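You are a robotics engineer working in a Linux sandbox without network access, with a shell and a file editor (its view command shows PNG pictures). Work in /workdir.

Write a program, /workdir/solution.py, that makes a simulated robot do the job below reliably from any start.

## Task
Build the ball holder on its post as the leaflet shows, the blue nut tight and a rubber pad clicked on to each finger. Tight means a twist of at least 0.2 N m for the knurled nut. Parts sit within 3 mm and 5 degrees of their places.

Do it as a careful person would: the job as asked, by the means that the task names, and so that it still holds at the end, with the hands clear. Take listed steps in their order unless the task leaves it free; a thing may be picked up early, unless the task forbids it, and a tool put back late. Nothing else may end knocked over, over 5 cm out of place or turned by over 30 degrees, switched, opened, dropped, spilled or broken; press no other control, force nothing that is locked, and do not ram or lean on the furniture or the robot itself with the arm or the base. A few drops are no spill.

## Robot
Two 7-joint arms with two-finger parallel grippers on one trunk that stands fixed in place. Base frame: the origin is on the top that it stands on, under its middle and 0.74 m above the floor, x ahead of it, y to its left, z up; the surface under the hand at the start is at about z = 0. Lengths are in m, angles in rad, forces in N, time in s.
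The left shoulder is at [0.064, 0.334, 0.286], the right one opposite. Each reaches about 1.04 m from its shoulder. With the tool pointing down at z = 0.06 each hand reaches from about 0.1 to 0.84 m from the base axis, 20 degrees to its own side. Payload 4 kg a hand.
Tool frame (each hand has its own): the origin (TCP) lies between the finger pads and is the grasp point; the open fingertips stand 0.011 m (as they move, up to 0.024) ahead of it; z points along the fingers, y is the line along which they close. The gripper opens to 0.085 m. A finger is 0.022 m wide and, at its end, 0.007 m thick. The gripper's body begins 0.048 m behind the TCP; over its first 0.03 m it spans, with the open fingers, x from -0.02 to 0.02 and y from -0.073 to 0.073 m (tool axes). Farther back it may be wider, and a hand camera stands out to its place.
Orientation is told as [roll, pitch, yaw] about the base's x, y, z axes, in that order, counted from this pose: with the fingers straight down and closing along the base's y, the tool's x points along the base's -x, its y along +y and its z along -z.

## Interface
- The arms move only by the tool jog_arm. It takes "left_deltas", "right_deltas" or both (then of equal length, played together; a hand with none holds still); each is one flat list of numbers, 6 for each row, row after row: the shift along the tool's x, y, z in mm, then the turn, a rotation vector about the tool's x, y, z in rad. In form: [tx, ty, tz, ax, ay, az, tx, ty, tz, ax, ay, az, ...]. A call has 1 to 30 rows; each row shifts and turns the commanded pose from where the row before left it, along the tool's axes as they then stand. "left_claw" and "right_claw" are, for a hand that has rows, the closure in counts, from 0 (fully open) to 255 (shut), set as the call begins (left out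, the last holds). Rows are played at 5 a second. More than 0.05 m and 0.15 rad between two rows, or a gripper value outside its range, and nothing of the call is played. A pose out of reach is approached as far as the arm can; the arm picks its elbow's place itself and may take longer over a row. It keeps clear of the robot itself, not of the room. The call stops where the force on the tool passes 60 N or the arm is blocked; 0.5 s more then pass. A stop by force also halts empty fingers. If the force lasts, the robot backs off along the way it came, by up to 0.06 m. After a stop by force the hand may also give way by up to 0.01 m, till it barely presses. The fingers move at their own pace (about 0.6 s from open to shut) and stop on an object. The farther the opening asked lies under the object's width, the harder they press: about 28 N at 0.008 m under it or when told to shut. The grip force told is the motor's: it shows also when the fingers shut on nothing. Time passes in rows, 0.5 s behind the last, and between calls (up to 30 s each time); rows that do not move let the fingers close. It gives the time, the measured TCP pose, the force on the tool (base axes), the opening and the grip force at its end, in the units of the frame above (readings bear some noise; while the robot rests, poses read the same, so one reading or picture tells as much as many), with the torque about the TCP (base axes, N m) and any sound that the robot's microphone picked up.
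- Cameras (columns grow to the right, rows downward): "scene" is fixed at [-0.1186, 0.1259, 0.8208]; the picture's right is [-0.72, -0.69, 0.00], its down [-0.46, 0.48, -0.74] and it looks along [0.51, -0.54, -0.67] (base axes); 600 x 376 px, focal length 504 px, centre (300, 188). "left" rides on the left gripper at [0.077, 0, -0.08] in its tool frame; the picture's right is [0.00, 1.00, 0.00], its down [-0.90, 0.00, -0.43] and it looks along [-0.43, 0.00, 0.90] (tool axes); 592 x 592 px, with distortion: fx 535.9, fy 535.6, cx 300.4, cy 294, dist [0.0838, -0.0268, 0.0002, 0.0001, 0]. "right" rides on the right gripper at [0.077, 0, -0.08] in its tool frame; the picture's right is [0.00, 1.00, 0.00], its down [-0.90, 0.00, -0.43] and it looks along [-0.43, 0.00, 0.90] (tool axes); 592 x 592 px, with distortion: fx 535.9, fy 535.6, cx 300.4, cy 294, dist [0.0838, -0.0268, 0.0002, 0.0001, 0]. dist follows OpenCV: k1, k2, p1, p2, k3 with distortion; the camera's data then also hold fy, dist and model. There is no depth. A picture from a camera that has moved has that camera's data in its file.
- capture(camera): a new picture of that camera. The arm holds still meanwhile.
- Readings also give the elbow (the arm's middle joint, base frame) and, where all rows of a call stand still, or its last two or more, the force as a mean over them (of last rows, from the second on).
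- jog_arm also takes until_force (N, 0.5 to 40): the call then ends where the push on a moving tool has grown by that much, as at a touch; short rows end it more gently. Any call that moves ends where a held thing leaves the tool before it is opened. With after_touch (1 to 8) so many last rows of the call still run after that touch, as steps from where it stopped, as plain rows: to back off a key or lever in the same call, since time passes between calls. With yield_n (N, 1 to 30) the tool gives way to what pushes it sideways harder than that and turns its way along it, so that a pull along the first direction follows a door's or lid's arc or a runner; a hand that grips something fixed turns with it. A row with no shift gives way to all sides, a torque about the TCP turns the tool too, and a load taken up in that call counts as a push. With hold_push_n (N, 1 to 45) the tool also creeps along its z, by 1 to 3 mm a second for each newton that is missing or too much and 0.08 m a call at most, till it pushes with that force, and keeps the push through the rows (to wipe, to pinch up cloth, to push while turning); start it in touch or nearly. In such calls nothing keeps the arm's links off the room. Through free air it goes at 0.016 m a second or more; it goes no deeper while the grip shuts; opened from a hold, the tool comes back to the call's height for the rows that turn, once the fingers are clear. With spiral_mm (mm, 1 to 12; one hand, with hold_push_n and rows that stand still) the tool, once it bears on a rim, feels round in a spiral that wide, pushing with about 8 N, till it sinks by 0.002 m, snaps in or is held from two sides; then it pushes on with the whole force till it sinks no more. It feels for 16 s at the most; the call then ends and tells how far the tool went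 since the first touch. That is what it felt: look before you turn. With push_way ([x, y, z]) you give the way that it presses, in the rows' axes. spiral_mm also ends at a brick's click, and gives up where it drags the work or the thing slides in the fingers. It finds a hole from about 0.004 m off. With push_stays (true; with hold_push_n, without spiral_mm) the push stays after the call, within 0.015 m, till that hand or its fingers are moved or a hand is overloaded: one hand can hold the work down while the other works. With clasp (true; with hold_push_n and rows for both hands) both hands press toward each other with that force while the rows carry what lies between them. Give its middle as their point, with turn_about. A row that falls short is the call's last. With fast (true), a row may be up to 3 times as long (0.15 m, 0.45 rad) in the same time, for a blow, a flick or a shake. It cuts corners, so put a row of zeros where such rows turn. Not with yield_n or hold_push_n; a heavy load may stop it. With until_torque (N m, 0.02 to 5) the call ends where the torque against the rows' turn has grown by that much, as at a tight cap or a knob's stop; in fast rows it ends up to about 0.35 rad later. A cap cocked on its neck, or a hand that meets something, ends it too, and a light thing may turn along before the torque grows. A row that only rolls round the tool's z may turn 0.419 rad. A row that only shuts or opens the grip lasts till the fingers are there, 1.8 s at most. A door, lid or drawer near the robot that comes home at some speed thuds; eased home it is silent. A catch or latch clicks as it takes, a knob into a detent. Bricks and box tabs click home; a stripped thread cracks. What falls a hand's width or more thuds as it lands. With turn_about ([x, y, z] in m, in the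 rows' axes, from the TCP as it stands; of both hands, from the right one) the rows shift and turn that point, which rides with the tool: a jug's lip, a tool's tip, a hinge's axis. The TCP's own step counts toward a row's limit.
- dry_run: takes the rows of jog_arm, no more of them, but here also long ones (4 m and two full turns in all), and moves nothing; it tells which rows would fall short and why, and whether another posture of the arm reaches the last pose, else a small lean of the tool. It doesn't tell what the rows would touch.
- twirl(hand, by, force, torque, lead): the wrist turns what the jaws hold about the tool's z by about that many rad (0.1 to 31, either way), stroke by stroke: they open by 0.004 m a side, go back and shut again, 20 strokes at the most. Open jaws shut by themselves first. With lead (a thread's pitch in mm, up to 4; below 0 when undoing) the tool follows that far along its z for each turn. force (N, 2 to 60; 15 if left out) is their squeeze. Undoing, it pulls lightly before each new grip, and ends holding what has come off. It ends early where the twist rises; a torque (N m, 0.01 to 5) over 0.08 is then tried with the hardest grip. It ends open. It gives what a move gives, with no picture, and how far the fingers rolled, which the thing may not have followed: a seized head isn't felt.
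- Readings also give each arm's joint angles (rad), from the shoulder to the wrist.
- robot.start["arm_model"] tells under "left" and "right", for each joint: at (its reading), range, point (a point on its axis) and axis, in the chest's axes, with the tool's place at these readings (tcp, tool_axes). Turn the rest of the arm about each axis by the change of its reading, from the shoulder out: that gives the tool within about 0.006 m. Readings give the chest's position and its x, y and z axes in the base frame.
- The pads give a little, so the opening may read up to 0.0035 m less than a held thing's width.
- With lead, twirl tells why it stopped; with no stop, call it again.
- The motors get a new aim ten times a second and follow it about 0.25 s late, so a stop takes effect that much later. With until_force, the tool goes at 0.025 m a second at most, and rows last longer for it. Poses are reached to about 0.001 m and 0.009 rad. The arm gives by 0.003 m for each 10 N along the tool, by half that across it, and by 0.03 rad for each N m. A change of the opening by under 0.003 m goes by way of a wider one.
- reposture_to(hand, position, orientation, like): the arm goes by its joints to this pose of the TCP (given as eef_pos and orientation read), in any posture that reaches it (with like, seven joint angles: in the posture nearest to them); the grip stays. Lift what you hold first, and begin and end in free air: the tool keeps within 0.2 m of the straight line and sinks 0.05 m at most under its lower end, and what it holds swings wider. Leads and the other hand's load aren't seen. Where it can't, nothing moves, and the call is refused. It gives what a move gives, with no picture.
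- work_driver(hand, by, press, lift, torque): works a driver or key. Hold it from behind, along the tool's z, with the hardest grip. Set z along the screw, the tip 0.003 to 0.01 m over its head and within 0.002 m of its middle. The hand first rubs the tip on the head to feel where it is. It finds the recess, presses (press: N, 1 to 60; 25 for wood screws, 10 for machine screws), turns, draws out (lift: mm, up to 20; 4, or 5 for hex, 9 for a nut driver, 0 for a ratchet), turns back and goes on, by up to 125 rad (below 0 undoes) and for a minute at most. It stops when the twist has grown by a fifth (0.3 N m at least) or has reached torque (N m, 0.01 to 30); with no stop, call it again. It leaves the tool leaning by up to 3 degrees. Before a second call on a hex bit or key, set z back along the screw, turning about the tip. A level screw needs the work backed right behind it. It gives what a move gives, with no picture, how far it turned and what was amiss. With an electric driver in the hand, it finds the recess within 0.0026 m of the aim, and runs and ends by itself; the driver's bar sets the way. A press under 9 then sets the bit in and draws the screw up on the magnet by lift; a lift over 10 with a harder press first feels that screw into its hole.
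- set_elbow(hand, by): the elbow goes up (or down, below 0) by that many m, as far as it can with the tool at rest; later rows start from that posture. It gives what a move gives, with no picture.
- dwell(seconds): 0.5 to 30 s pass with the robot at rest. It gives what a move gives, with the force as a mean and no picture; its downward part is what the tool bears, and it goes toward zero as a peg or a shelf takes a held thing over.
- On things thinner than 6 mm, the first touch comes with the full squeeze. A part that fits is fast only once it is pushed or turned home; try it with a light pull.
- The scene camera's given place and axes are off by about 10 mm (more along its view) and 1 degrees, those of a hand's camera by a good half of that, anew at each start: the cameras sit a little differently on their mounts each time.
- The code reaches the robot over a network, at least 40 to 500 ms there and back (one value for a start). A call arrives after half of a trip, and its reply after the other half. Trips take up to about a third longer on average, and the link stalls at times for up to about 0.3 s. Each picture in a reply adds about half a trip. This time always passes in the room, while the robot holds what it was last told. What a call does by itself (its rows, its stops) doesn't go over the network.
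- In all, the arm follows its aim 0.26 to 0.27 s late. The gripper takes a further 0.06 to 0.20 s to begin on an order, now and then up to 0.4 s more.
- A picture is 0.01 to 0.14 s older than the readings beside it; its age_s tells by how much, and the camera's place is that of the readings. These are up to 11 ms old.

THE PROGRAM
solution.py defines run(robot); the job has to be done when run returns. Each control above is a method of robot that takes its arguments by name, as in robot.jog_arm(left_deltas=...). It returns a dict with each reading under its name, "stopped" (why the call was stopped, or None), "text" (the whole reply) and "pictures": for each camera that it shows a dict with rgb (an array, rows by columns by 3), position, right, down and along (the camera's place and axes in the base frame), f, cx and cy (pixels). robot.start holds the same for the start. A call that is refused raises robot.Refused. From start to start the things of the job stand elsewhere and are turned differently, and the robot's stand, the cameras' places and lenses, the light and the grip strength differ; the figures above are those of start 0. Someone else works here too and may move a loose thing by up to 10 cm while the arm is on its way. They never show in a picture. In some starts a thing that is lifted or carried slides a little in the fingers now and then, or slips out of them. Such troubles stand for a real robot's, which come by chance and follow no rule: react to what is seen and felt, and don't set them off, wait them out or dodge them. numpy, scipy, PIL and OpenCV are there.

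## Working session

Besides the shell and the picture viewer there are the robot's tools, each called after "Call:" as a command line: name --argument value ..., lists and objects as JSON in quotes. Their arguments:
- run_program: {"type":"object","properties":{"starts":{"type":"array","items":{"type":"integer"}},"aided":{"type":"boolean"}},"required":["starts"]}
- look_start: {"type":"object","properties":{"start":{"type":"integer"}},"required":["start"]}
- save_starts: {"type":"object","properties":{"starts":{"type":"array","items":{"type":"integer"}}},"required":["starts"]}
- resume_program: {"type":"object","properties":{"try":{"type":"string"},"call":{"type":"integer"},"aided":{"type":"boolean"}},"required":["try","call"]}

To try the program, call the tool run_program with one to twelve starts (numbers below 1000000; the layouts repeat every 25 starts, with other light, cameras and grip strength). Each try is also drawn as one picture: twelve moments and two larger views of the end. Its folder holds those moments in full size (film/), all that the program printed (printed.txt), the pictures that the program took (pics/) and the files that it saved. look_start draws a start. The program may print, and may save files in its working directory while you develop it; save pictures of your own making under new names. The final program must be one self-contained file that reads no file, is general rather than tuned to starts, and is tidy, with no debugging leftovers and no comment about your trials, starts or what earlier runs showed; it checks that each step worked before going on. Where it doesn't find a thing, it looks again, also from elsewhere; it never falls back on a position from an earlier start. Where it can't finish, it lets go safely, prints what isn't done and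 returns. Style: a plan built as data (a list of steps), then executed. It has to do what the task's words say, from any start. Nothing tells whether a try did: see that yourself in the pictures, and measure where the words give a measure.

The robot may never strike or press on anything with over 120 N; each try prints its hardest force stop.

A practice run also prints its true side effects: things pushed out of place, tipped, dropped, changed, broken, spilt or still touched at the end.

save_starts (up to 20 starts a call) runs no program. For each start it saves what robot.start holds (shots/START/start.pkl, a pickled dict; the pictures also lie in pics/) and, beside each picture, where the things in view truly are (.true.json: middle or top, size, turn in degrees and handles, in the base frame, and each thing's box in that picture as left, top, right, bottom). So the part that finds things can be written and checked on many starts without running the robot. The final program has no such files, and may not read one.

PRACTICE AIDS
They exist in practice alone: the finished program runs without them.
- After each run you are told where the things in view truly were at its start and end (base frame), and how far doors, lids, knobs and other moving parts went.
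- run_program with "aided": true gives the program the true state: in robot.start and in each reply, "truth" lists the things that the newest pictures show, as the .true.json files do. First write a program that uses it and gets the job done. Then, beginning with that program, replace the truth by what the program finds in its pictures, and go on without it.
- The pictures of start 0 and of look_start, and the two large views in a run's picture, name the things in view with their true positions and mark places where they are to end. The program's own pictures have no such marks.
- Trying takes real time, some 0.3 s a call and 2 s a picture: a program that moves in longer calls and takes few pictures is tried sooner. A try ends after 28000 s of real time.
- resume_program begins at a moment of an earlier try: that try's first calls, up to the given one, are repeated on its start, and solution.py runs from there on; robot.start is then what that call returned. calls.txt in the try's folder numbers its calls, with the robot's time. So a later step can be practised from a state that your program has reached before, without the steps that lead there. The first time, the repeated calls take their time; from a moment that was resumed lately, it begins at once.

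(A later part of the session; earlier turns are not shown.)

```bash
cd /workdir; cat src/a_geometry.py src/b_arm.py src/c_parts.py
```

```text
"""Builds the ball holder on its post, as its leaflet shows.

The hand cameras are calibrated on the post's plate and every part is found by
fitting its outline to the pictures. A holder finger lies on its side, so it is
first stood up in a finger stand and then taken again by its heel. PLAN, at the
end of the file, lists the steps; each one checks its own result.

Lengths are in mm, angles in rad, and poses are 4 x 4 matrices.
"""
import heapq
from collections import Counter, namedtuple
from contextlib import suppress
from functools import lru_cache, partial
from itertools import chain, islice

import cv2
import numpy as np
from scipy.ndimage import gaussian_filter1d
from scipy.optimize import least_squares
from scipy.spatial.distance import cdist
from scipy.spatial.transform import Rotation

PI = np.pi
DEG = PI / 180


class Setback(Exception):
    """Something did not go as planned; the step may be tried again."""


# ---------------------------------------------------------------- geometry

def shift(x, y, z):
    x, y, z = np.broadcast_arrays(x, y, z)
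    pose = np.tile(np.eye(4), x.shape + (1, 1))
    pose[..., 0, 3], pose[..., 1, 3], pose[..., 2, 3] = x, y, z
    return pose


def turn(axis, angle):
    i, j = (axis + 1) % 3, (axis + 2) % 3
    pose = np.tile(np.eye(4), np.shape(angle) + (1, 1))
    pose[..., i, i] = pose[..., j, j] = np.cos(angle)
    pose[..., j, i], pose[..., i, j] = np.sin(angle), -np.sin(angle)
    return pose


def rx(angle):
    return turn(0, angle)


def ry(angle):
    return turn(1, angle)


def rz(angle):
    return turn(2, angle)


def nudge(step):
    """The pose for a shift and a rotation vector."""
    pose = shift(*step[:3])
    pose[:3, :3] = Rotation.from_rotvec(step[3:6]).as_matrix()
    return pose


def step_of(pose):
    return np.r_[pose[:3, 3], Rotation.from_matrix(pose[:3, :3]).as_rotvec()]


def inv(pose):
    return np.linalg.inv(pose)


def carry(pose, points):
    """Points given in a frame, in the frame that its pose is given in."""
    return np.asarray(points, float) @ pose[..., :3, :3].swapaxes(-1, -2) + pose[..., None, :3, 3]


def at(pose):
    return pose[..., :3, 3]


def norm(vectors):
    return np.linalg.norm(vectors, axis=-1)


def apart(a, b):
    return norm(at(a) - at(b))


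def yaw_of(pose):
    return np.arctan2(pose[1, 0], pose[0, 0])


def tilt_of(pose):
    return np.arccos(np.clip(pose[2, 2], -1, 1))


def wrapped(angle):
    return (angle + PI) % (2 * PI) - PI


def levelled(pose, z):
    return shift(*at(pose)[:2], z) @ rz(yaw_of(pose))


def raised(pose, height):
    return shift(0, 0, height) @ pose


def backed(pose, length):
    return pose @ shift(0, 0, -length)


def grid(*axes):
    return [a.ravel() for a in np.meshgrid(*axes, indexing="ij")]


def angles(count):
    return np.arange(count) * 2 * PI / count


def ring(radius, z, count=36, phase=0.0):
    a = phase + angles(count)
    return np.c_[radius * np.cos(a), radius * np.sin(a), np.full(count, z)]


def lathe(*profile):
    return np.vstack([ring(radius, z) for radius, z in profile])


def rect(x0, x1, y0, y1, z):
    return np.array([[x0, y0, z], [x1, y0, z], [x1, y1, z], [x0, y1, z]], float)


def block(x0, x1, y0, y1, z0, z1):
    return np.vstack([rect(x0, x1, y0, y1, z0), rect(x0, x1, y0, y1, z1)])


DOWN = ry(PI)


# ---------------------------------------------------------------- the arms

# The first joint is kept from swinging the arm behind the camera pole.
JOINT_LOW = np.array([-3.05, -2.19, -3.05, 0.25, -3.05, -2.04, -3.05])
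JOINT_HIGH = np.array([1.65, 2.19, 3.05, 2.56, 3.05, 2.04, 3.05])
ARM_TWISTS = np.array([0, -0.35, 0.35, -0.7, 0.7, -1.05, 1.05])
WRIST_TO_TCP = 309.4
FULL_OPENING = 85.0
BODY_BALLS = np.array(
    [[0, 0, -80, 32], [80, 0, -97, 23], [55, 0, -115, 24], [52, 22, -165, 30], [52, -22, -165, 30]]
    + [[*point, 16] for point in ring(38, -99, 8)] + [[0, 0, z, 54] for z in range(-135, -311, -35)], float)


def tip_reach(opening):
    """How far the fingertips stand ahead of the TCP at an opening."""
    return np.sqrt(57.15 ** 2 - (opening / 2 - 5.1) ** 2) - 32.5


def jaw_balls(opening):
    """Balls (x, y, z, radius) that fill the gripper's two fingers."""
    y, tip = opening / 2, tip_reach(opening)
    balls = [(x, y + out, tip - 1, 1) for x in (-10, 0, 10) for out in (1, 6)]
    balls += [(x, y + 3.7, tip - back, 3.7) for x in (-7.5, 7.5) for back in (5, 12, 19, 27)]
    balls += [(x, y + out, tip - back, r) for x in (-5, 5) for out, back, r in ((10, 35, 9), (18, 49, 13))]
    balls += [(0, y / 2 + 34, -52, 17), (0, 53, -73, 16), (0, y / 2 + 4, -52, 19)]
    balls = np.array(balls, float)
    return np.vstack([balls, balls * [1, -1, 1, 1]])


def jaw_blocks(opening):
    """Blocks that cover what the fingers hide from the hand's camera."""
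    y, tip = opening / 2, tip_reach(opening)
    blocks = np.array([block(-11, 11, y + 0.3, y + 7, tip - 38, tip - 0.5),
                       block(-14, 14, y + 4, y + 14, tip - 60, tip - 18),
                       block(-18, 18, y + 4, 70, tip - 75, tip - 40)])
    return np.vstack([blocks, blocks * [1, -1, 1]])


def carry_balls(pose, balls):
    centres = carry(pose, balls[:, :3])
    return np.concatenate([centres, np.broadcast_to(balls[:, 3:], centres.shape[:-1] + (1,))], -1)


class Arm:
    """Kinematics of one arm; the left one is the mirror image of the right one."""

    def __init__(self, side):
        self.sign = 1 if side == "right" else -1
        self.shoulder = np.array([60, -330 * self.sign, 285.5])
        self.upper = np.array([0, -11.8 * self.sign, 420.9])
        self.fore = np.array([0, 13.1 * self.sign, 314.3])

    def frames(self, q):
        """The frames at the elbow, the wrist and the TCP."""
        s, q = self.sign, np.moveaxis(q, -1, 0)
        elbow = shift(*self.shoulder) @ rz(s * q[0]) @ ry(q[1]) @ shift(*self.upper)
        wrist = elbow @ rz(-s * q[2]) @ ry(q[3]) @ shift(*self.fore)
        return elbow, wrist, wrist @ rz(-s * q[4]) @ ry(q[5]) @ rz(PI - s * q[6]) @ shift(0, 0, WRIST_TO_TCP)

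    def tool(self, q):
        return self.frames(q)[2]

    def link_balls(self, q):
        """Balls along the upper arm (6) and the forearm (5)."""
        elbow, wrist, _ = (at(frame)[..., None, :] for frame in self.frames(q))
        upper = self.shoulder + (elbow - self.shoulder) * np.linspace(1 / 6, 1, 6)[:, None]
        fore = elbow + (wrist - elbow) * np.linspace(0.17, 0.83, 5)[:, None]
        centres = np.concatenate([upper, fore], -2)
        return np.concatenate([centres, np.full(centres.shape[:-1] + (1,), 58.0)], -1)

    def solve(self, poses, twists=ARM_TWISTS):
        """Joint angles for each pose, upper arm twist and wrist flip; NaN where there are none."""
        s, poses = self.sign, poses[..., None, :, :]
        reach = at(backed(poses, WRIST_TO_TCP)) - self.shoulder
        (_, a, upper), (_, b, fore) = self.upper, self.fore
        along, across = upper * fore, -a * fore * np.sin(s * twists)
        need = (norm(reach) ** 2 - a * a - b * b - upper ** 2 - fore ** 2) / 2 - a * b * np.cos(twists)
        with np.errstate(invalid="ignore"):
            bend = np.arctan2(across, along) + np.arccos(need / np.hypot(along, across))
            twist = np.broadcast_to(twists, bend.shape)
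            limb = at(shift(*self.upper) @ rz(-s * twist) @ ry(bend) @ shift(*self.fore))
            out = np.sqrt(limb[..., 0] ** 2 + limb[..., 2] ** 2 - reach[..., 2] ** 2)
        lean = np.arctan2(out, reach[..., 2]) - np.arctan2(limb[..., 0], limb[..., 2])
        swing = np.arctan2(reach[..., 1], reach[..., 0]) - np.arctan2(limb[..., 1], out)
        rest = (rz(swing) @ ry(lean) @ rz(-s * twist) @ ry(bend)).swapaxes(-1, -2) @ poses
        postures = []
        for flip in (1, -1):
            roll = np.arctan2(flip * rest[..., 1, 2], flip * rest[..., 0, 2])
            pitch = flip * np.arccos(np.clip(rest[..., 2, 2], -1, 1))
            spin = np.arctan2(flip * rest[..., 2, 1], -flip * rest[..., 2, 0])
            postures.append(np.stack([s * swing, lean, twist, bend, -s * roll, pitch, s * (PI - spin)], -1))
        return wrapped(np.concatenate(postures, -2))


def slack(q):
    """How far the joints are from the nearest end of their ranges."""
    return np.nan_to_num(np.minimum(q - JOINT_LOW, JOINT_HIGH - q).min(-1), nan=-1)


def effort(q0, q1):
    change = np.abs(q1 - q0)
    return change.max(-1) + 0.15 * change.sum(-1)



# ---------------------------------------------------------------- the parts

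# A piece is a convex body, the rim of a face or the rim of a hole. Its cue is the
# mix of red, green and blue that rises outward across its edge.
BODY, FACE, HOLE = range(3)
Piece = namedtuple("Piece", "points cue role", defaults=(BODY,))
# A solid is a box or an upright drum in its own frame, to be kept clear of.
Solid = namedtuple("Solid", "pose half radius")
# Tones are the ranges of green, blue and brightness, counted from the mat's.
Kind = namedtuple("Kind", "name pieces solids tones height rests")

DARK, BRIGHT, GREY = (0.33, 0.33, 0.33), (-0.7, 0.3, -0.6), (-1.5, 3, -1.5)
ORANGE, BLUE = (-1, 0, 1), (0, 1, -1)


def slab(x0, x1, y0, y1, z0, z1, frame=np.eye(4)):
    middle = shift((x0 + x1) / 2, (y0 + y1) / 2, (z0 + z1) / 2)
    return Solid(frame @ middle, np.array([x1 - x0, y1 - y0, z1 - z0]) / 2, 0)


def drum(radius, z0, z1, frame=np.eye(4)):
    return Solid(frame @ shift(0, 0, (z0 + z1) / 2), np.array([0, 0, (z1 - z0) / 2]), radius)


def hole(points):
    return Piece(points, DARK, HOLE)


COLLAR_TOP, HEX_TOP, STUD_TOP = 34.0, 58.0, 90.0
POST = Kind(
    "post",
    [Piece(np.vstack([block(-49.5, 49.5, -49.5, 49.5, 0, 8), block(-50, 50, -50, 50, 0.5, 7.5)]), GREY),
     Piece(lathe((16, 8), (16, COLLAR_TOP)), None), Piece(lathe((8, COLLAR_TOP), (8, HEX_TOP)), None),
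     Piece(lathe((4.2, HEX_TOP), (4.2, STUD_TOP)), None)],
    [slab(-50, 50, -50, 50, 0, 12), drum(16, 0, COLLAR_TOP), drum(7.5, 0, HEX_TOP), drum(4, 0, STUD_TOP)],
    [(-0.5, -0.07), (0.02, 0.6), (-1.8, 0.3)], 8, rz(np.arange(-2, 3) * 0.15))

HUB_HEIGHT = 26.0
SOCKETS = rz(angles(6)) @ shift(20.5, 0, HUB_HEIGHT)
HUB = Kind(
    "hub",
    [Piece(lathe((28, 0), (29, 1), (29, 25), (28, HUB_HEIGHT)), GREY), hole(ring(7.75, HUB_HEIGHT, 6, PI / 6))]
    + [hole(carry(socket, rect(-4.88, 4.88, -5.38, 5.38, 0))) for socket in SOCKETS],
    [drum(29, 0, HUB_HEIGHT)],
    [(-0.4, -0.06), (-0.3, 0.25), (-0.7, 0.35)], 20, rz(angles(24)[:4]))

STAND_HEIGHT = 22.0
STAND_HOLES = shift(-20, np.array([-46, 0, 46]), STAND_HEIGHT)
STAND = Kind(
    "finger stand",
    [Piece(block(-35, 35, -68, 68, 0, STAND_HEIGHT), GREY)]
    + [hole(carry(place, rect(-5.2, 5.2, -5.8, 5.8, 0))) for place in STAND_HOLES],
    [slab(-35, 35, -68, 68, 0, STAND_HEIGHT)],
    [(-0.4, -0.06), (-0.45, 0.15), (0.1, 2)], 18, rz(angles(36)))

# A holder finger's origin is where its tenon meets its heel, with x toward its knob.
TENON_LENGTH, HEEL_HEIGHT = 19.1, 6.85
PEG, PEG_LENGTH = shift(60, 0, 45.1), 9.05
SPINDLE = shift(12, 0, 4.6) @ ry(56.6 * DEG)
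SPINDLE_PROFILE = list(zip((3.3, 4.8, 5.45, 6.5, 7.95, 9.15, 9.95, 10.37, 10.2, 9.68, 8.55, 7.55, 7),
                           (0, 6, 12, 18, 23, 28, 32, 36, 40, 44, 48, 52, 56)))
BELLY, TENON = SPINDLE @ shift(0, 0, 37), shift(0, 0, -9)
BELLY_RADIUS, BELLY_WIDTH = 10.6, 20.6
# Until the disc clamps it, a finger leans outward in its socket.
SAG = shift(0.2, 0, 0.4) @ ry(1.8 * DEG)
FINGER = Kind(
    "holder finger",
    [Piece(points, DARK) for points in (
        np.vstack([block(-4.68, 4.68, -5.2, 5.2, 1.9 - TENON_LENGTH, HEEL_HEIGHT),
                   rect(-3.05, 3.05, -3.5, 3.5, -TENON_LENGTH)]),
        block(0, 14.7, -4.8, 4.8, 0, HEEL_HEIGHT),
        carry(PEG, lathe((4.95, -17.75), (8.36, -12.7), (8.36, -0.5), (7.85, 0))),
        carry(PEG, lathe((3.9, 0), (3.9, PEG_LENGTH - 1.5), (2.8, PEG_LENGTH))),
        carry(SPINDLE, lathe(*SPINDLE_PROFILE[:3])), carry(SPINDLE, lathe(*SPINDLE_PROFILE[2:4])),
        carry(SPINDLE, lathe(*SPINDLE_PROFILE[3:])))],
    [slab(-4.6, 4.6, -5.1, 5.1, -TENON_LENGTH, HEEL_HEIGHT), slab(0, 14.7, -4.8, 4.8, 0, HEEL_HEIGHT),
     drum(5.5, 4, 16, SPINDLE), drum(10, 20, 52, SPINDLE), drum(8.3, -16, 0, PEG), drum(3.9, 0, PEG_LENGTH, PEG)],
    [(-0.5, -0.04), (-0.4, 0.2), (-4, -0.6)], 10,
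    (rz(angles(24))[:, None] @ shift(0, 0, 10) @ ry(PI / 2) @ rz(angles(6) + PI / 2) @ shift(0, 0, -26)
     @ inv(SPINDLE)).reshape(-1, 4, 4))

DISC_HEIGHT, DISC_SEAT = 8.0, 67.7
DISC = Kind(
    "clamp disc",
    [Piece(lathe((23, 0), (23, DISC_HEIGHT)), None), Piece(ring(23, DISC_HEIGHT), BRIGHT, FACE),
     hole(ring(5.2, DISC_HEIGHT))],
    [drum(23, 0, DISC_HEIGHT)],
    [(-0.4, -0.05), (-0.35, 0.2), (-0.4, 1)], 7, rz(np.zeros(1)))

NUT_HEIGHT, NUT_SEAT = 15.0, DISC_SEAT + DISC_HEIGHT
NUT = Kind(
    "knurled nut",
    [Piece(lathe((13.6, 6), (13.6, NUT_HEIGHT)), BLUE), Piece(lathe((7, 0), (7, 6)), BLUE),
     hole(ring(4.35, NUT_HEIGHT))],
    [drum(13.5, 0, NUT_HEIGHT)],
    [(-0.9, -0.1), (0.35, 3), (-1.6, 1)], 12, rz(np.zeros(1)))

PAD_HEIGHT = 17.4
PAD = Kind(
    "rubber pad",
    [Piece(lathe((9.7, 0), (10.4, 1), (10.4, 11), (10, 13), (8.95, 15), (6.3, 16.5), (3, PAD_HEIGHT)), ORANGE)],
    [drum(10.5, 0, PAD_HEIGHT)],
    [(-0.35, 0.3), (-4, -0.6), (-1.6, 1)], 10, rz(np.zeros(1)))

# The leaflet leans back from its foot, which lies along its y axis.
LEAFLET_FACE = ry(36 * DEG)
LEAFLET = Kind(
    "leaflet", [Piece(carry(LEAFLET_FACE, block(0, 3, -210, 210, 0, 328)), GREY)],
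    [slab(0, 60, -212, 212, 0, 330, LEAFLET_FACE), slab(60, 200, -212, 212, 0, 80)], STAND.tones, 0, None)

# The workplace around the post: back wall, side wall, bins and the next station.
SURROUNDINGS = [slab(450, 600, -900, 1400, 0, 1200), slab(-500, 600, -800, -585, 0, 1200),
                slab(207, 450, 250, 700, 0, 130), slab(-300, 450, 450, 1000, 0, 90), slab(270, 450, 600, 1100, 0, 280)]
ANY_LEAFLET = slab(215, 450, -290, 290, 0, 270)
BENCH_TOP = slab(-2000, 2000, -2000, 2000, -100, 0)
CAMERA_POLE = [drum(55, 0, 66), slab(-60, 76, -31, 31, 80, 111), drum(27, 0, 1000)]
ARM_COLUMN = [drum(50, 0, 200), drum(68, 200, 350)]


class Thing:
    """A part, where it was last seen, and whether it has been built in."""

    def __init__(self, kind, pose, is_fitted=False):
        self.kind, self.pose, self.is_fitted = kind, pose, is_fitted
        self.seen_from, self.times_moved = np.inf, 0

    @property
    def middle(self):
        return at(self.pose @ (BELLY if self.kind is FINGER else shift(0, 0, self.kind.height / 2)))

    @property
    def solids(self):
        return placed(self.kind.solids, self.pose)


def points_of(kind):
    return np.vstack([piece.points for piece in kind.pieces])


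def grounded(kind, pose):
    """The pose lifted or lowered till the part touches the bench."""
    return raised(pose, -carry(pose, points_of(kind))[:, 2].min())


def balls_of(kind):
    """Small balls spread over a part, to test it against solids."""
    points = np.vstack([piece.points[::1 if len(piece.points) < 20 else 5] for piece in kind.pieces])
    return np.c_[points, np.zeros(len(points))]


def placed(solids, pose):
    return [solid._replace(pose=pose @ solid.pose) for solid in solids]


HORIZON = 40.0


def clearance(balls, solids):
    """For each set of balls, its distance from the solids, up to HORIZON."""
    flat = balls.reshape(-1, 4)
    centres, radii = flat[:, :3], flat[:, 3]
    under = centres[:, 2] - radii
    least = np.full(len(flat), HORIZON)
    low, high = (centres - radii[:, None]).min(0) - HORIZON, (centres + radii[:, None]).max(0) + HORIZON
    for pose, half, radius in solids:
        extent = np.abs(pose[:3, :3]) @ (half + [radius, radius, 0])
        if (at(pose) + extent < low).any() or (at(pose) - extent > high).any():
            continue
        near = np.flatnonzero(under < pose[2, 3] + extent[2] + HORIZON)
        x, y, z = (np.abs((centres[near] - at(pose)) @ pose[:3, :3]) - half).T
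        side = np.hypot(np.maximum(x, 0), np.maximum(y, 0)) + np.minimum(np.maximum(x, y), 0) - radius
        gap = np.hypot(np.maximum(side, 0), np.maximum(z, 0)) + np.minimum(np.maximum(side, z), 0)
        least[near] = np.minimum(least[near], gap - radii[near])
    return least.reshape(balls.shape[:-1]).min(-1)


def ball_clearance(balls, others):
    gaps = cdist(balls.reshape(-1, 4)[:, :3], others[:, :3]) - others[:, 3]
    return (gaps.min(1).reshape(balls.shape[:-1]) - balls[..., 3]).min(-1)
```

```bash
cd /workdir; cat src/d_vision.py src/e_hand.py
```

```text
# ---------------------------------------------------------------- pictures

TONE_MIX = np.array([[-0.5, 1, -0.5], [-1, 0, 1], [1 / 3, 1 / 3, 1 / 3]], np.float32)
MAT_GREEN = 0.135
FLAT = (5, 5, 0, 0, 0, 0.2)

# Support is the share of the outline in view that lies on an edge; seen is the share in view.
Match = namedtuple("Match", "pose support seen")


def told_pose(picture):
    pose = shift(*(1000 * np.asarray(picture["position"])))
    pose[:3, :3] = Rotation.from_matrix(np.array([picture[k] for k in ("right", "down", "along")]).T).as_matrix()
    return pose


def sample(image, pixels):
    pixels = pixels.astype(np.float32)
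    return cv2.remap(image, pixels[..., 0], pixels[..., 1], cv2.INTER_LINEAR, borderMode=cv2.BORDER_CONSTANT)


def paint(image, pixels, value):
    hull = cv2.convexHull(np.round(np.clip(pixels, -2000, 2000) * 8).astype(np.int32))
    cv2.fillConvexPoly(image, hull, float(value), shift=3)


class View:
    """One picture, the pose of its camera and the bodies that move with that camera."""

    def __init__(self, picture, pose, jaws=(), mat=None):
        self.pose, self.jaws = pose, jaws
        self.rgb = picture["rgb"].astype(np.float32)
        self.focal = np.array([picture["f"], picture.get("fy", picture["f"])])
        self.centre = np.array([picture["cx"], picture["cy"]])
        self.lens = picture.get("dist", np.zeros(5))
        tone = np.log(cv2.GaussianBlur(self.rgb, (0, 0), 0.7) + 4) @ TONE_MIX.T
        lit = tone[::4, ::4][tone[::4, ::4, 2] > 3.5]
        green = np.percentile(lit[:, 0], 90) if mat is None else mat[0]
        on_mat = lit[np.abs(lit[:, 0] - green) < 0.04]
        self.mat = np.median(on_mat, 0) if mat is None or len(on_mat) > 500 else mat
        self.tone = tone - self.mat
        self.rgb[..., 1] *= np.exp(MAT_GREEN - self.mat[0])

    def pixels(self, points):
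        """Where points in the camera's frame show; far outside for those that do not."""
        k1, k2, p1, p2, k3 = self.lens
        x, y = np.moveaxis(points[..., :2] / np.maximum(points[..., 2:], 1), -1, 0)
        r2 = np.minimum(x * x + y * y, 1)
        scale = 1 + r2 * (k1 + r2 * (k2 + r2 * k3) + 2 * (p1 * y + p2 * x) / np.maximum(r2, 1e-9))
        return np.stack([x * scale + p2 * r2, y * scale + p1 * r2], -1) * self.focal + self.centre

    def project(self, points):
        return self.pixels(carry(inv(self.pose), points))

    def holds(self, pixels, border=4):
        return ((pixels > border) & (pixels < np.array(self.rgb.shape[1::-1]) - 1 - border)).all(-1)

    def skyline(self, things=()):
        """For each pixel, the greatest height of the known bodies that show there."""
        bodies = [carry(t.pose, piece.points) for t in things for piece in t.kind.pieces if piece.role == BODY]
        image = np.full(self.rgb.shape[:2], -99, np.float32)
        for points in sorted(bodies, key=lambda p: p[:, 2].max()):
            if carry(inv(self.pose), points)[:, 2].min() > 5:
                paint(image, self.project(points), points[:, 2].max())
        for points in self.jaws:
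            paint(image, self.project(points), 999)
        return cv2.dilate(image, np.ones((5, 5), np.uint8))

    def likeness(self, kind):
        """1 where a pixel has the colour of that kind, else -1."""
        low, high = np.array(kind.tones, float).T
        return cv2.inRange(self.tone, low, high).astype(np.float32) / 127.5 - 1


def outline(view, kind, seen_as):
    """Points of a part's outline, their normals in the picture, and the pieces they lie on."""
    bodies = np.zeros(view.rgb.shape[:2], np.uint8)
    loops = []
    for number, piece in enumerate(kind.pieces):
        pixels = view.pixels(carry(seen_as, piece.points))
        order = cv2.convexHull(pixels.astype(np.float32), returnPoints=False).ravel()
        order = np.r_[order, order[0]]
        if piece.role == BODY:
            paint(bodies, pixels, 1)
        if piece.cue:
            sides = np.diff(pixels[order], axis=0)
            loops.append((number, piece.points[order], sides, np.r_[0, np.cumsum(norm(sides) + 1e-9)]))
    spacing = max(2.0, sum(loop[3][-1] for loop in loops) / 330)
    points, normals, pieces = [], [], []
    for number, corners, sides, run in loops:
        stations = np.arange(spacing / 2, run[-1], spacing)
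        side = sides[np.searchsorted(run, stations) - 1]
        points.append(np.stack([np.interp(stations, run, c) for c in corners.T], 1))
        normals.append(np.c_[side[:, 1], -side[:, 0]] / norm(side)[:, None])
        pieces.append(np.full(len(stations), number))
    points, normals, pieces = (np.concatenate(a) for a in (points, normals, pieces))
    beside = view.pixels(carry(seen_as, points)) + 2 * normals
    keep = np.array([piece.role != BODY for piece in kind.pieces])[pieces] | (sample(bodies, beside[None])[0] == 0)
    return points[keep], normals[keep], pieces[keep]


def find_edges(view, pixels, normals, cues, is_hole, reach):
    """How far along each normal the edge lies, and whether there is one."""
    steps = np.arange(-reach - 2.5, reach + 2.6, 0.5)
    lines = pixels[:, None] + steps[:, None] * normals[:, None]
    aside = (normals[:, ::-1] * [1, -1])[:, None]

    colours = sum(sample(view.rgb, lines + k * aside) for k in (-1, 0, 1)) / 3
    strength, contrast = gaussian_filter1d(([np.log(colours + 6), colours] * cues[:, None]).sum(-1), 1.6, order=1) * 2
    strength[:, :5] = strength[:, -5:] = 0
    best = (strength * np.exp(-0.5 * (steps / reach) ** 2)).argmax(1)
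    peaks = (strength >= np.roll(strength, 1, 1)) & (strength > np.roll(strength, -1, 1))
    peaks &= strength > 0.35 * strength.max(1, keepdims=True)
    best = np.clip(np.where(is_hole, len(steps) - 1 - peaks[:, ::-1].argmax(1), best), 4, len(steps) - 5)
    rows = np.arange(len(pixels))
    found = strength[rows, best] > 0.025
    for _ in range(3):
        best = best + contrast[rows[:, None], best[:, None] + [-1, 0, 1]].argmax(1) - 1
    before, peak, after = contrast[rows[:, None], best[:, None] + [-1, 0, 1]].T
    found &= (peak >= before) & (peak >= after)
    return steps[best] + 0.25 * (before - after) / np.minimum(before - 2 * peak + after, -1e-6), found


def fit_outlines(sights, spread, reaches):
    """The numbers, expected within spread of 0, that lay each sight's outline on its edges.

    A sight is a view, its skyline, a kind, and a function from the numbers to
    the part's pose in the camera's frame.
    """
    probes = np.diag(np.asarray(spread, float))[np.flatnonzero(spread)]
    numbers, support, seen = np.zeros(len(probes)), 0.0, 0.0
    for reach in reaches:
        misses, slopes, total, in_view = [], [], 0, 0
        for view, skyline, kind, place in sights:
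            poses = np.array([place((numbers + 0.01 * d) @ probes) for d in np.eye(len(probes) + 1)[:, 1:]])
            points, normals, pieces = outline(view, kind, poses[0])
            pixels = view.pixels(carry(poses, points))
            heights = carry(view.pose @ poses[0], points)[:, 2]
            shown = view.holds(pixels[0], 6) & (sample(skyline, pixels[:1])[0] < heights + 1.5)
            total, in_view = total + len(points), in_view + shown.sum()
            if shown.any():
                pixels, normals, owners = pixels[:, shown], normals[shown], [kind.pieces[n] for n in pieces[shown]]
                offsets, found = find_edges(view, pixels[0], normals, np.array([p.cue for p in owners]),
                                            np.array([p.role == HOLE for p in owners]), reach)
                misses.append(offsets[found])
                slopes.append(((pixels[1:] - pixels[0]) * normals).sum(2).T[found] / 0.01)
        if sum(map(len, misses)) < 8:
            return numbers @ probes, 0.0, in_view / max(total, 1)
        misses, slopes, step = np.concatenate(misses), np.concatenate(slopes), np.zeros(len(probes))
        for softness in np.linspace(1, 0.25, 7) * reach:
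            weighted = slopes.T / (1 + ((misses - slopes @ step) / softness) ** 2) * min(1, 6 / reach ** 2)
            step = np.linalg.solve(weighted @ slopes + np.eye(len(probes)), weighted @ misses - numbers)
        numbers = numbers + step
        support, seen = (np.abs(misses - slopes @ step) < 1.2).sum() / in_view, in_view / total
    return numbers @ probes, support, seen


def match(view, skyline, kind, pose, spread, frame=None, slop=3.0):
    """Fit a part from a pose that is within slop of the true one; spread is given in frame."""
    frame = shift(*Thing(kind, pose).middle) if frame is None else frame
    to_camera, in_frame = inv(view.pose) @ frame, inv(frame) @ pose
    reach = max(4.0, slop * view.focal[0] / apart(view.pose, frame))
    reaches = np.round(np.r_[reach, np.geomspace(reach, 2.5, 4), 2.5] * 2) / 2
    step, support, seen = fit_outlines([(view, skyline, kind, lambda s: to_camera @ nudge(s) @ in_frame)],
                                       spread, reaches)
    return Match(frame @ nudge(step) @ in_frame, support, seen)


@lru_cache(None)
def templates(name, cell):
    """For each rest pose of a kind, its shape from above: positive inside, negative around."""
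    kind = KINDS[name]
    size = int(norm(carry(kind.rests, points_of(kind))[..., :2]).max() / cell) + 6
    shapes = []
    for rest in kind.rests:
        inside = np.zeros((2 * size + 1, 2 * size + 1), np.float32)
        for piece in sorted(kind.pieces, key=lambda p: p.role):
            paint(inside, carry(rest, piece.points)[:, :2] / cell + size, 0.001 if piece.role == HOLE else 1)
        gap = cv2.distanceTransform((inside == 0).astype(np.uint8), cv2.DIST_L2, 3)
        around = ((gap > 1.5) & (gap < 4.5)).astype(np.float32)
        shapes.append((inside / inside.sum() - around / around.sum()) / 2)
    return shapes


def spot(view, skyline, kind, centre, span, least=0.45):
    """Places near centre that look like that kind: for each, the likeliest poses, best first."""
    cell = np.ptp(points_of(kind)[:, 0]).clip(45, 100) / 25
    axis = np.arange(-span, span, cell)
    x, y = np.meshgrid(centre[0] + axis, centre[1] + axis)
    pixels = view.project(np.dstack([x, y, np.full(x.shape, kind.height)]))
    chart = sample(view.likeness(kind) * (skyline < kind.height + 1), pixels)
    if (chart > 0).sum() < 20:
        return []
    scores = np.array([cv2.filter2D(chart, -1, shape, borderType=cv2.BORDER_CONSTANT)
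                       for shape in templates(kind.name, cell)])
    best, x, y, scores = scores.max(0).ravel(), x.ravel(), y.ravel(), scores.reshape(len(scores), -1)
    radius, places = np.ptp(points_of(kind)[:, 0]) * 0.45, []
    while best.max() > least and len(places) < 10:
        near = np.flatnonzero((np.hypot(x - x[best.argmax()], y - y[best.argmax()]) < radius) & (best > 0))
        peaks = near[scores[:, near].argmax(1)]
        ranked = np.argsort(-scores[np.arange(len(scores)), peaks])[:6]
        places.append([shift(x[peaks[n]], y[peaks[n]], 0) @ kind.rests[n] for n in ranked])
        best[near] = 0
    return places


KINDS = {kind.name: kind for kind in (POST, HUB, STAND, FINGER, DISC, NUT, PAD)}


# ---------------------------------------------------------------- moving a hand

JOINT_LEVERS = np.array([700, 700, 500, 600, 300, 330, 110])
TRAVEL_MARGIN = 12.0
GUARD = 5.0
STILL = [np.zeros(6)]

# A way to one of several goals: its number, and the posture from which the tool goes straight to it.
Way = namedtuple("Way", "cost hand number posture")


class Dropped(Setback):
    """The part has left the fingers."""


class Unrecognised(Setback):
    """The picture does not show the part as expected."""


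class OutOfReach(Setback):
    """No arm has a free way there."""


class Hand:
    """One arm with its gripper and camera."""

    def __init__(self, cell, side):
        self.cell, self.side, self.arm = cell, side, Arm(side)
        self.column = placed(ARM_COLUMN, shift(*self.arm.shoulder[:2], 0))
        self.mount = inv(self.tool) @ told_pose(cell.readings["pictures"][side])
        self.rest = self.posture
        self.mat = None
        self.load = self.hold = self.grips = self.taken_from = None
        self.held_width = 0.0
        self.has_heard_snap = False

    def read(self, name):
        return np.array(self.cell.readings[f"{self.side}_{name}"], float)

    @property
    def tool(self):
        pose = shift(*(1000 * self.read("eef_pos")))
        pose[:3, :3] = Rotation.from_euler("xyz", self.read("orientation")).as_matrix()
        return pose @ DOWN

    @property
    def posture(self):
        return self.read("joint angles")

    @property
    def opening(self):
        return 1000 * float(self.read("width"))

    @property
    def other(self):
        return next(hand for hand in self.cell.hands if hand is not self)

    def order(self, control, **arguments):
        """Call a control and return why it stopped, if it did."""
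        self.cell.readings = getattr(self.cell.robot, control)(**arguments)
        self.has_heard_snap |= "snap" in self.cell.readings["text"]
        if self.load:
            self.load.pose = self.tool @ self.hold
            if self.opening < self.held_width - 4:
                self.cell.things.remove(self.load)
                self.load = None
                raise Dropped("the part left the fingers")
        return self.cell.readings["stopped"]

    def jog(self, rows, opening=None, **guards):
        if opening is not None:
            guards[f"{self.side}_claw"] = int(round(255 * (1 - min(opening / FULL_OPENING, 1))))
        return self.order("jog_arm", **{f"{self.side}_deltas": np.ravel(rows).tolist()}, **guards)

    def rows_to(self, goal, stride):
        """Rows that take the tool straight to the goal."""
        pose = self.tool
        way, spin = at(goal) - at(pose), step_of(inv(pose) @ goal)[3:]
        count = min(int(max(norm(way) / stride, norm(spin) / 0.1)) + 1, 26)
        rows = []
        for _ in range(count):
            rows.append(np.r_[way @ pose[:3, :3], spin] / count)
            pose = pose @ nudge(rows[-1])
        return rows

    def glide(self, goal, opening=None, stride=25, **guards):
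        """Go straight to the goal through free air and come to rest."""
        if self.jog(self.rows_to(goal, stride) + STILL, opening, **guards):
            raise Setback(f"the hand met something: {self.cell.readings['stopped']}")

    def settle(self, goal, **guards):
        """Glide to the goal and take up what is left of the way; short moves overshoot."""
        self.glide(goal, **guards)
        if apart(self.tool, goal) > 0.7:
            self.glide(self.tool @ nudge(0.6 * step_of(inv(self.tool) @ goal)), **guards)

    def press(self, depth, stride, force):
        """Go down by that much, or till something bears the tool with that force."""
        self.jog(self.rows_to(raised(self.tool, -depth), stride), until_force=force)

    def feel_round(self, radius, force):
        """Slide the load round on the rim that it bears on till it sinks, and push it on down."""
        self.jog(3 * STILL, hold_push_n=force, push_way=(-self.tool[2, :3]).tolist(), spiral_mm=radius)

    def look(self):
        picture = self.cell.robot.capture(camera=self.side)["pictures"][self.side]
        view = View(picture, self.tool @ self.mount, carry(self.tool, jaw_blocks(self.opening)), self.mat)
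        record(self, view)  # dev
        return view

    def balls(self, opening, load=None, hold=None):
        """Balls in the tool's frame that fill the gripper and its load."""
        carried = [carry_balls(hold, balls_of(load.kind))] if load else []
        return np.vstack([BODY_BALLS, jaw_balls(opening)] + carried)

    def other_arm(self):
        other = self.other
        posture = other.rest if self.cell.active is other else other.posture
        return np.vstack([other.arm.link_balls(posture), carry_balls(other.arm.tool(posture), other.balls(85))])

    def tool_room(self, tools, balls, ignore):
        balls = carry_balls(tools, balls)
        solids = self.cell.solids(ignore) + self.column + self.other.column
        return np.minimum(clearance(balls, solids), ball_clearance(balls, self.other_arm()))

    def link_room(self, postures):
        links, body = self.arm.link_balls(postures), carry_balls(self.arm.tool(postures), BODY_BALLS)
        folded = norm(links[..., :4, None, :3] - body[..., None, :, :3]) - links[..., :4, None, 3] - body[..., None, :, 3]
        around = clearance(links, self.cell.solids([self.load, self.other.load]) + self.other.column + [BENCH_TOP])
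        return np.minimum.reduce([folded.min((-1, -2)), around, ball_clearance(links, self.other_arm())]) - 8

    def rooms(self, postures):
        """How clear the gripper and its load are of things and of the bench, and how clear the links are."""
        tools, balls = self.arm.tool(postures), self.balls(self.opening, self.load, self.hold)
        return np.stack([self.tool_room(tools, balls, [self.load]), clearance(carry_balls(tools, balls), [BENCH_TOP]),
                         self.link_room(postures)], -1)

    def ways(self, chains, costs, balls, ignore=(), start=None, ease=0.0):
        """The ways along chains of poses that straight moves join, cheapest first; ease lessens the margins."""
        chains = np.array(chains)
        postures = self.arm.solve(chains)
        spare = slack(postures).min(0)
        cost = (costs[:, None] + effort(self.posture if start is None else start, postures[0])
                + 0.4 * np.abs(postures[0, ..., 2]) + 5 * np.maximum(0.35 - spare, 0)
                + 3 * np.maximum(0.3 - np.abs(postures[..., 5]).min(0), 0) + (postures[0, ..., 5] < 0))
        cost[(spare < 0.1 - 0.03 * ease) | ~(np.abs(postures - postures[0]).max((0, -1)) < 0.9 + 0.1 * ease)] = np.inf
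        order = np.argsort(cost.min(1))[:np.isfinite(cost.min(1)).sum()]
        for batch in (order[first:first + 40] for first in range(0, len(order), 40)):
            stops = chains[:, batch]
            tools = np.vstack([stops[:1], *(np.linspace(a, b, 4)[1:] for a, b in zip(stops, stops[1:]))])
            room = self.tool_room(tools, balls, ignore) + ease
            is_free = (room[0] > TRAVEL_MARGIN) & (room.min(0) > 0.5)
            is_free &= clearance(carry_balls(stops, balls[balls[:, 3] > 0]), [BENCH_TOP]).min(0) > 0.3 - ease
            totals = cost[batch] + np.where(is_free, 0.2 * np.maximum(10 - room.min(0), 0), np.inf)[:, None]
            rows, branches = np.unravel_index(np.argsort(totals, None)[:np.isfinite(totals).sum()], totals.shape)
            if len(rows):
                is_free = self.link_room(postures[:, batch[rows], branches]).min(0) > TRAVEL_MARGIN + 3 - 3 * ease
                for row, branch in zip(rows[is_free], branches[is_free]):
                    yield Way(totals[row, branch], self, batch[row], postures[0, batch[row], branch])

    def ways_to(self, poses, costs):
        """The ways to poses in free air."""
        return self.ways([poses], costs, self.balls(self.opening, self.load, self.hold), [self.load])

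    def withdraw(self):
        """Go straight up or back, if that gives the gripper more room to swing."""
        up, back = grid([0, 20, 45, 80], [0, 20, 45])
        share = np.linspace(0, 1, 6)[:, None]
        tools = raised(backed(self.tool, share * back), share * up)
        options = self.arm.solve(tools, self.posture[2:3])
        change = np.nan_to_num(effort(self.posture, options), nan=9.0)
        postures = np.take_along_axis(options, change.argmin(-1)[..., None, None], -2)[..., 0, :]
        is_reached = (slack(postures[1:]).min(0) > 0.03) & (change.min(-1).max(0) < 1)
        rooms = np.minimum(self.rooms(np.nan_to_num(postures)), TRAVEL_MARGIN + 2)
        cost = (up + back) / 30 + 3 * (rooms[0] - rooms.min(0))[:, :2].sum(1) - rooms[-1].sum(1)
        best = np.where(is_reached, cost, np.inf).argmin()
        if best:
            self.glide(tools[-1, best], until_force=GUARD)

    def detours(self, start, goal, scatter):
        """Free postures above and around the direct way, and that many scattered near each of its ends."""
        between = np.linspace(start, goal, 5)
        options = self.arm.solve(shift(*grid([0, -90], [0], [40, 110, 220]))[:, None] @ self.arm.tool(between))
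        cost = np.where(slack(options) > 0.08, effort(between[:, None], options), np.inf)
        lifted = np.take_along_axis(options, cost.argmin(-1)[..., None, None], -2)[np.isfinite(cost.min(-1)), 0]
        swing, lean, bend = grid([-0.4, 0.2, 0.7], [0.1, 0.45], [1.1, 1.7])
        high = np.c_[swing, lean, 0 * swing, bend]
        near = np.random.default_rng(0).normal(0, 0.25, (scatter, 7))
        found = np.vstack([lifted, start + near, goal + near]
                          + [np.c_[high, np.tile(q[4:], (len(high), 1))] for q in between[::2]])
        return found[(slack(found) > 0.05) & (self.rooms(found).min(1) > TRAVEL_MARGIN)]

    def route(self, goal, scatter=0):
        """The postures of the cheapest free way to the goal."""
        start = self.posture
        nodes = np.vstack([start, goal, self.detours(start, goal, scatter)])
        margins = np.minimum(self.rooms(nodes) - 1.5, TRAVEL_MARGIN)
        to_goal = effort(nodes, goal)
        queue, done = [(0.0, 0.0, (0,))], set()
        while queue:
            _, cost, path = heapq.heappop(queue)
            node = path[-1]
            leg = list(path[-2:])
            if node in done or (node and not self.is_free(*nodes[leg], margins[leg].min(0))):
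                continue
            if node == 1:
                return nodes[list(path[1:])]
            done.add(node)
            for other, more in enumerate(effort(nodes[node], nodes) + 0.25):
                heapq.heappush(queue, (cost + more + to_goal[other], cost + more, path + (other,)))
        if scatter:
            raise Setback("no free way for the arm")
        return self.route(goal, 60)

    def is_free(self, start, goal, margins):
        postures = np.linspace(start, goal, int(np.abs(goal - start) @ JOINT_LEVERS / 18) + 7)
        return all((self.rooms(part) >= margins).all() for part in (postures[3::6], postures))

    def swing(self, start, goal):
        """Go by the joints, in legs that the arm accepts and over which the tool stays near a straight line."""
        path, pose = at(self.arm.tool(np.linspace(start, goal, 11))), self.arm.tool(goal)
        bow = norm(path - np.linspace(path[0], path[-1], 11)).max()
        if bow < 130 and path[:, 2].min() > path[[0, -1], 2].min() - 35:
            try:
                if self.order("reposture_to", hand=self.side, position=(at(pose) / 1000).tolist(), like=goal.tolist(),
                              orientation=Rotation.from_matrix((pose @ DOWN)[:3, :3]).as_euler("xyz").tolist()):
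                    raise Setback(f"the arm met something: {self.cell.readings['stopped']}")
                return
            except self.cell.robot.Refused:
                if np.abs(goal - start).max() < 0.15:
                    raise
        self.swing(start, (start + goal) / 2)
        self.swing((start + goal) / 2, goal)

    def travel(self, goal):
        """Go to a posture by a free way, after the other arm has made room."""
        if self.cell.active is not self:
            self.other.travel(self.other.rest)
            self.cell.active = self
        if np.abs(goal - self.posture).max() > 0.07 or apart(self.arm.tool(goal), self.tool) > 3:
            self.withdraw()
            for posture in self.route(goal):
                self.swing(self.posture, posture)


def cheapest(ways_by_hand):
    """The cheapest of the hands' ways; changing hands costs extra."""
    firsts = [way for way in (next(iter(ways), None) for ways in ways_by_hand) if way]
    if not firsts:
        raise OutOfReach("no way to reach it")
    return min(firsts, key=lambda way: way.cost + 3 * (way.hand is not way.hand.cell.active))
```

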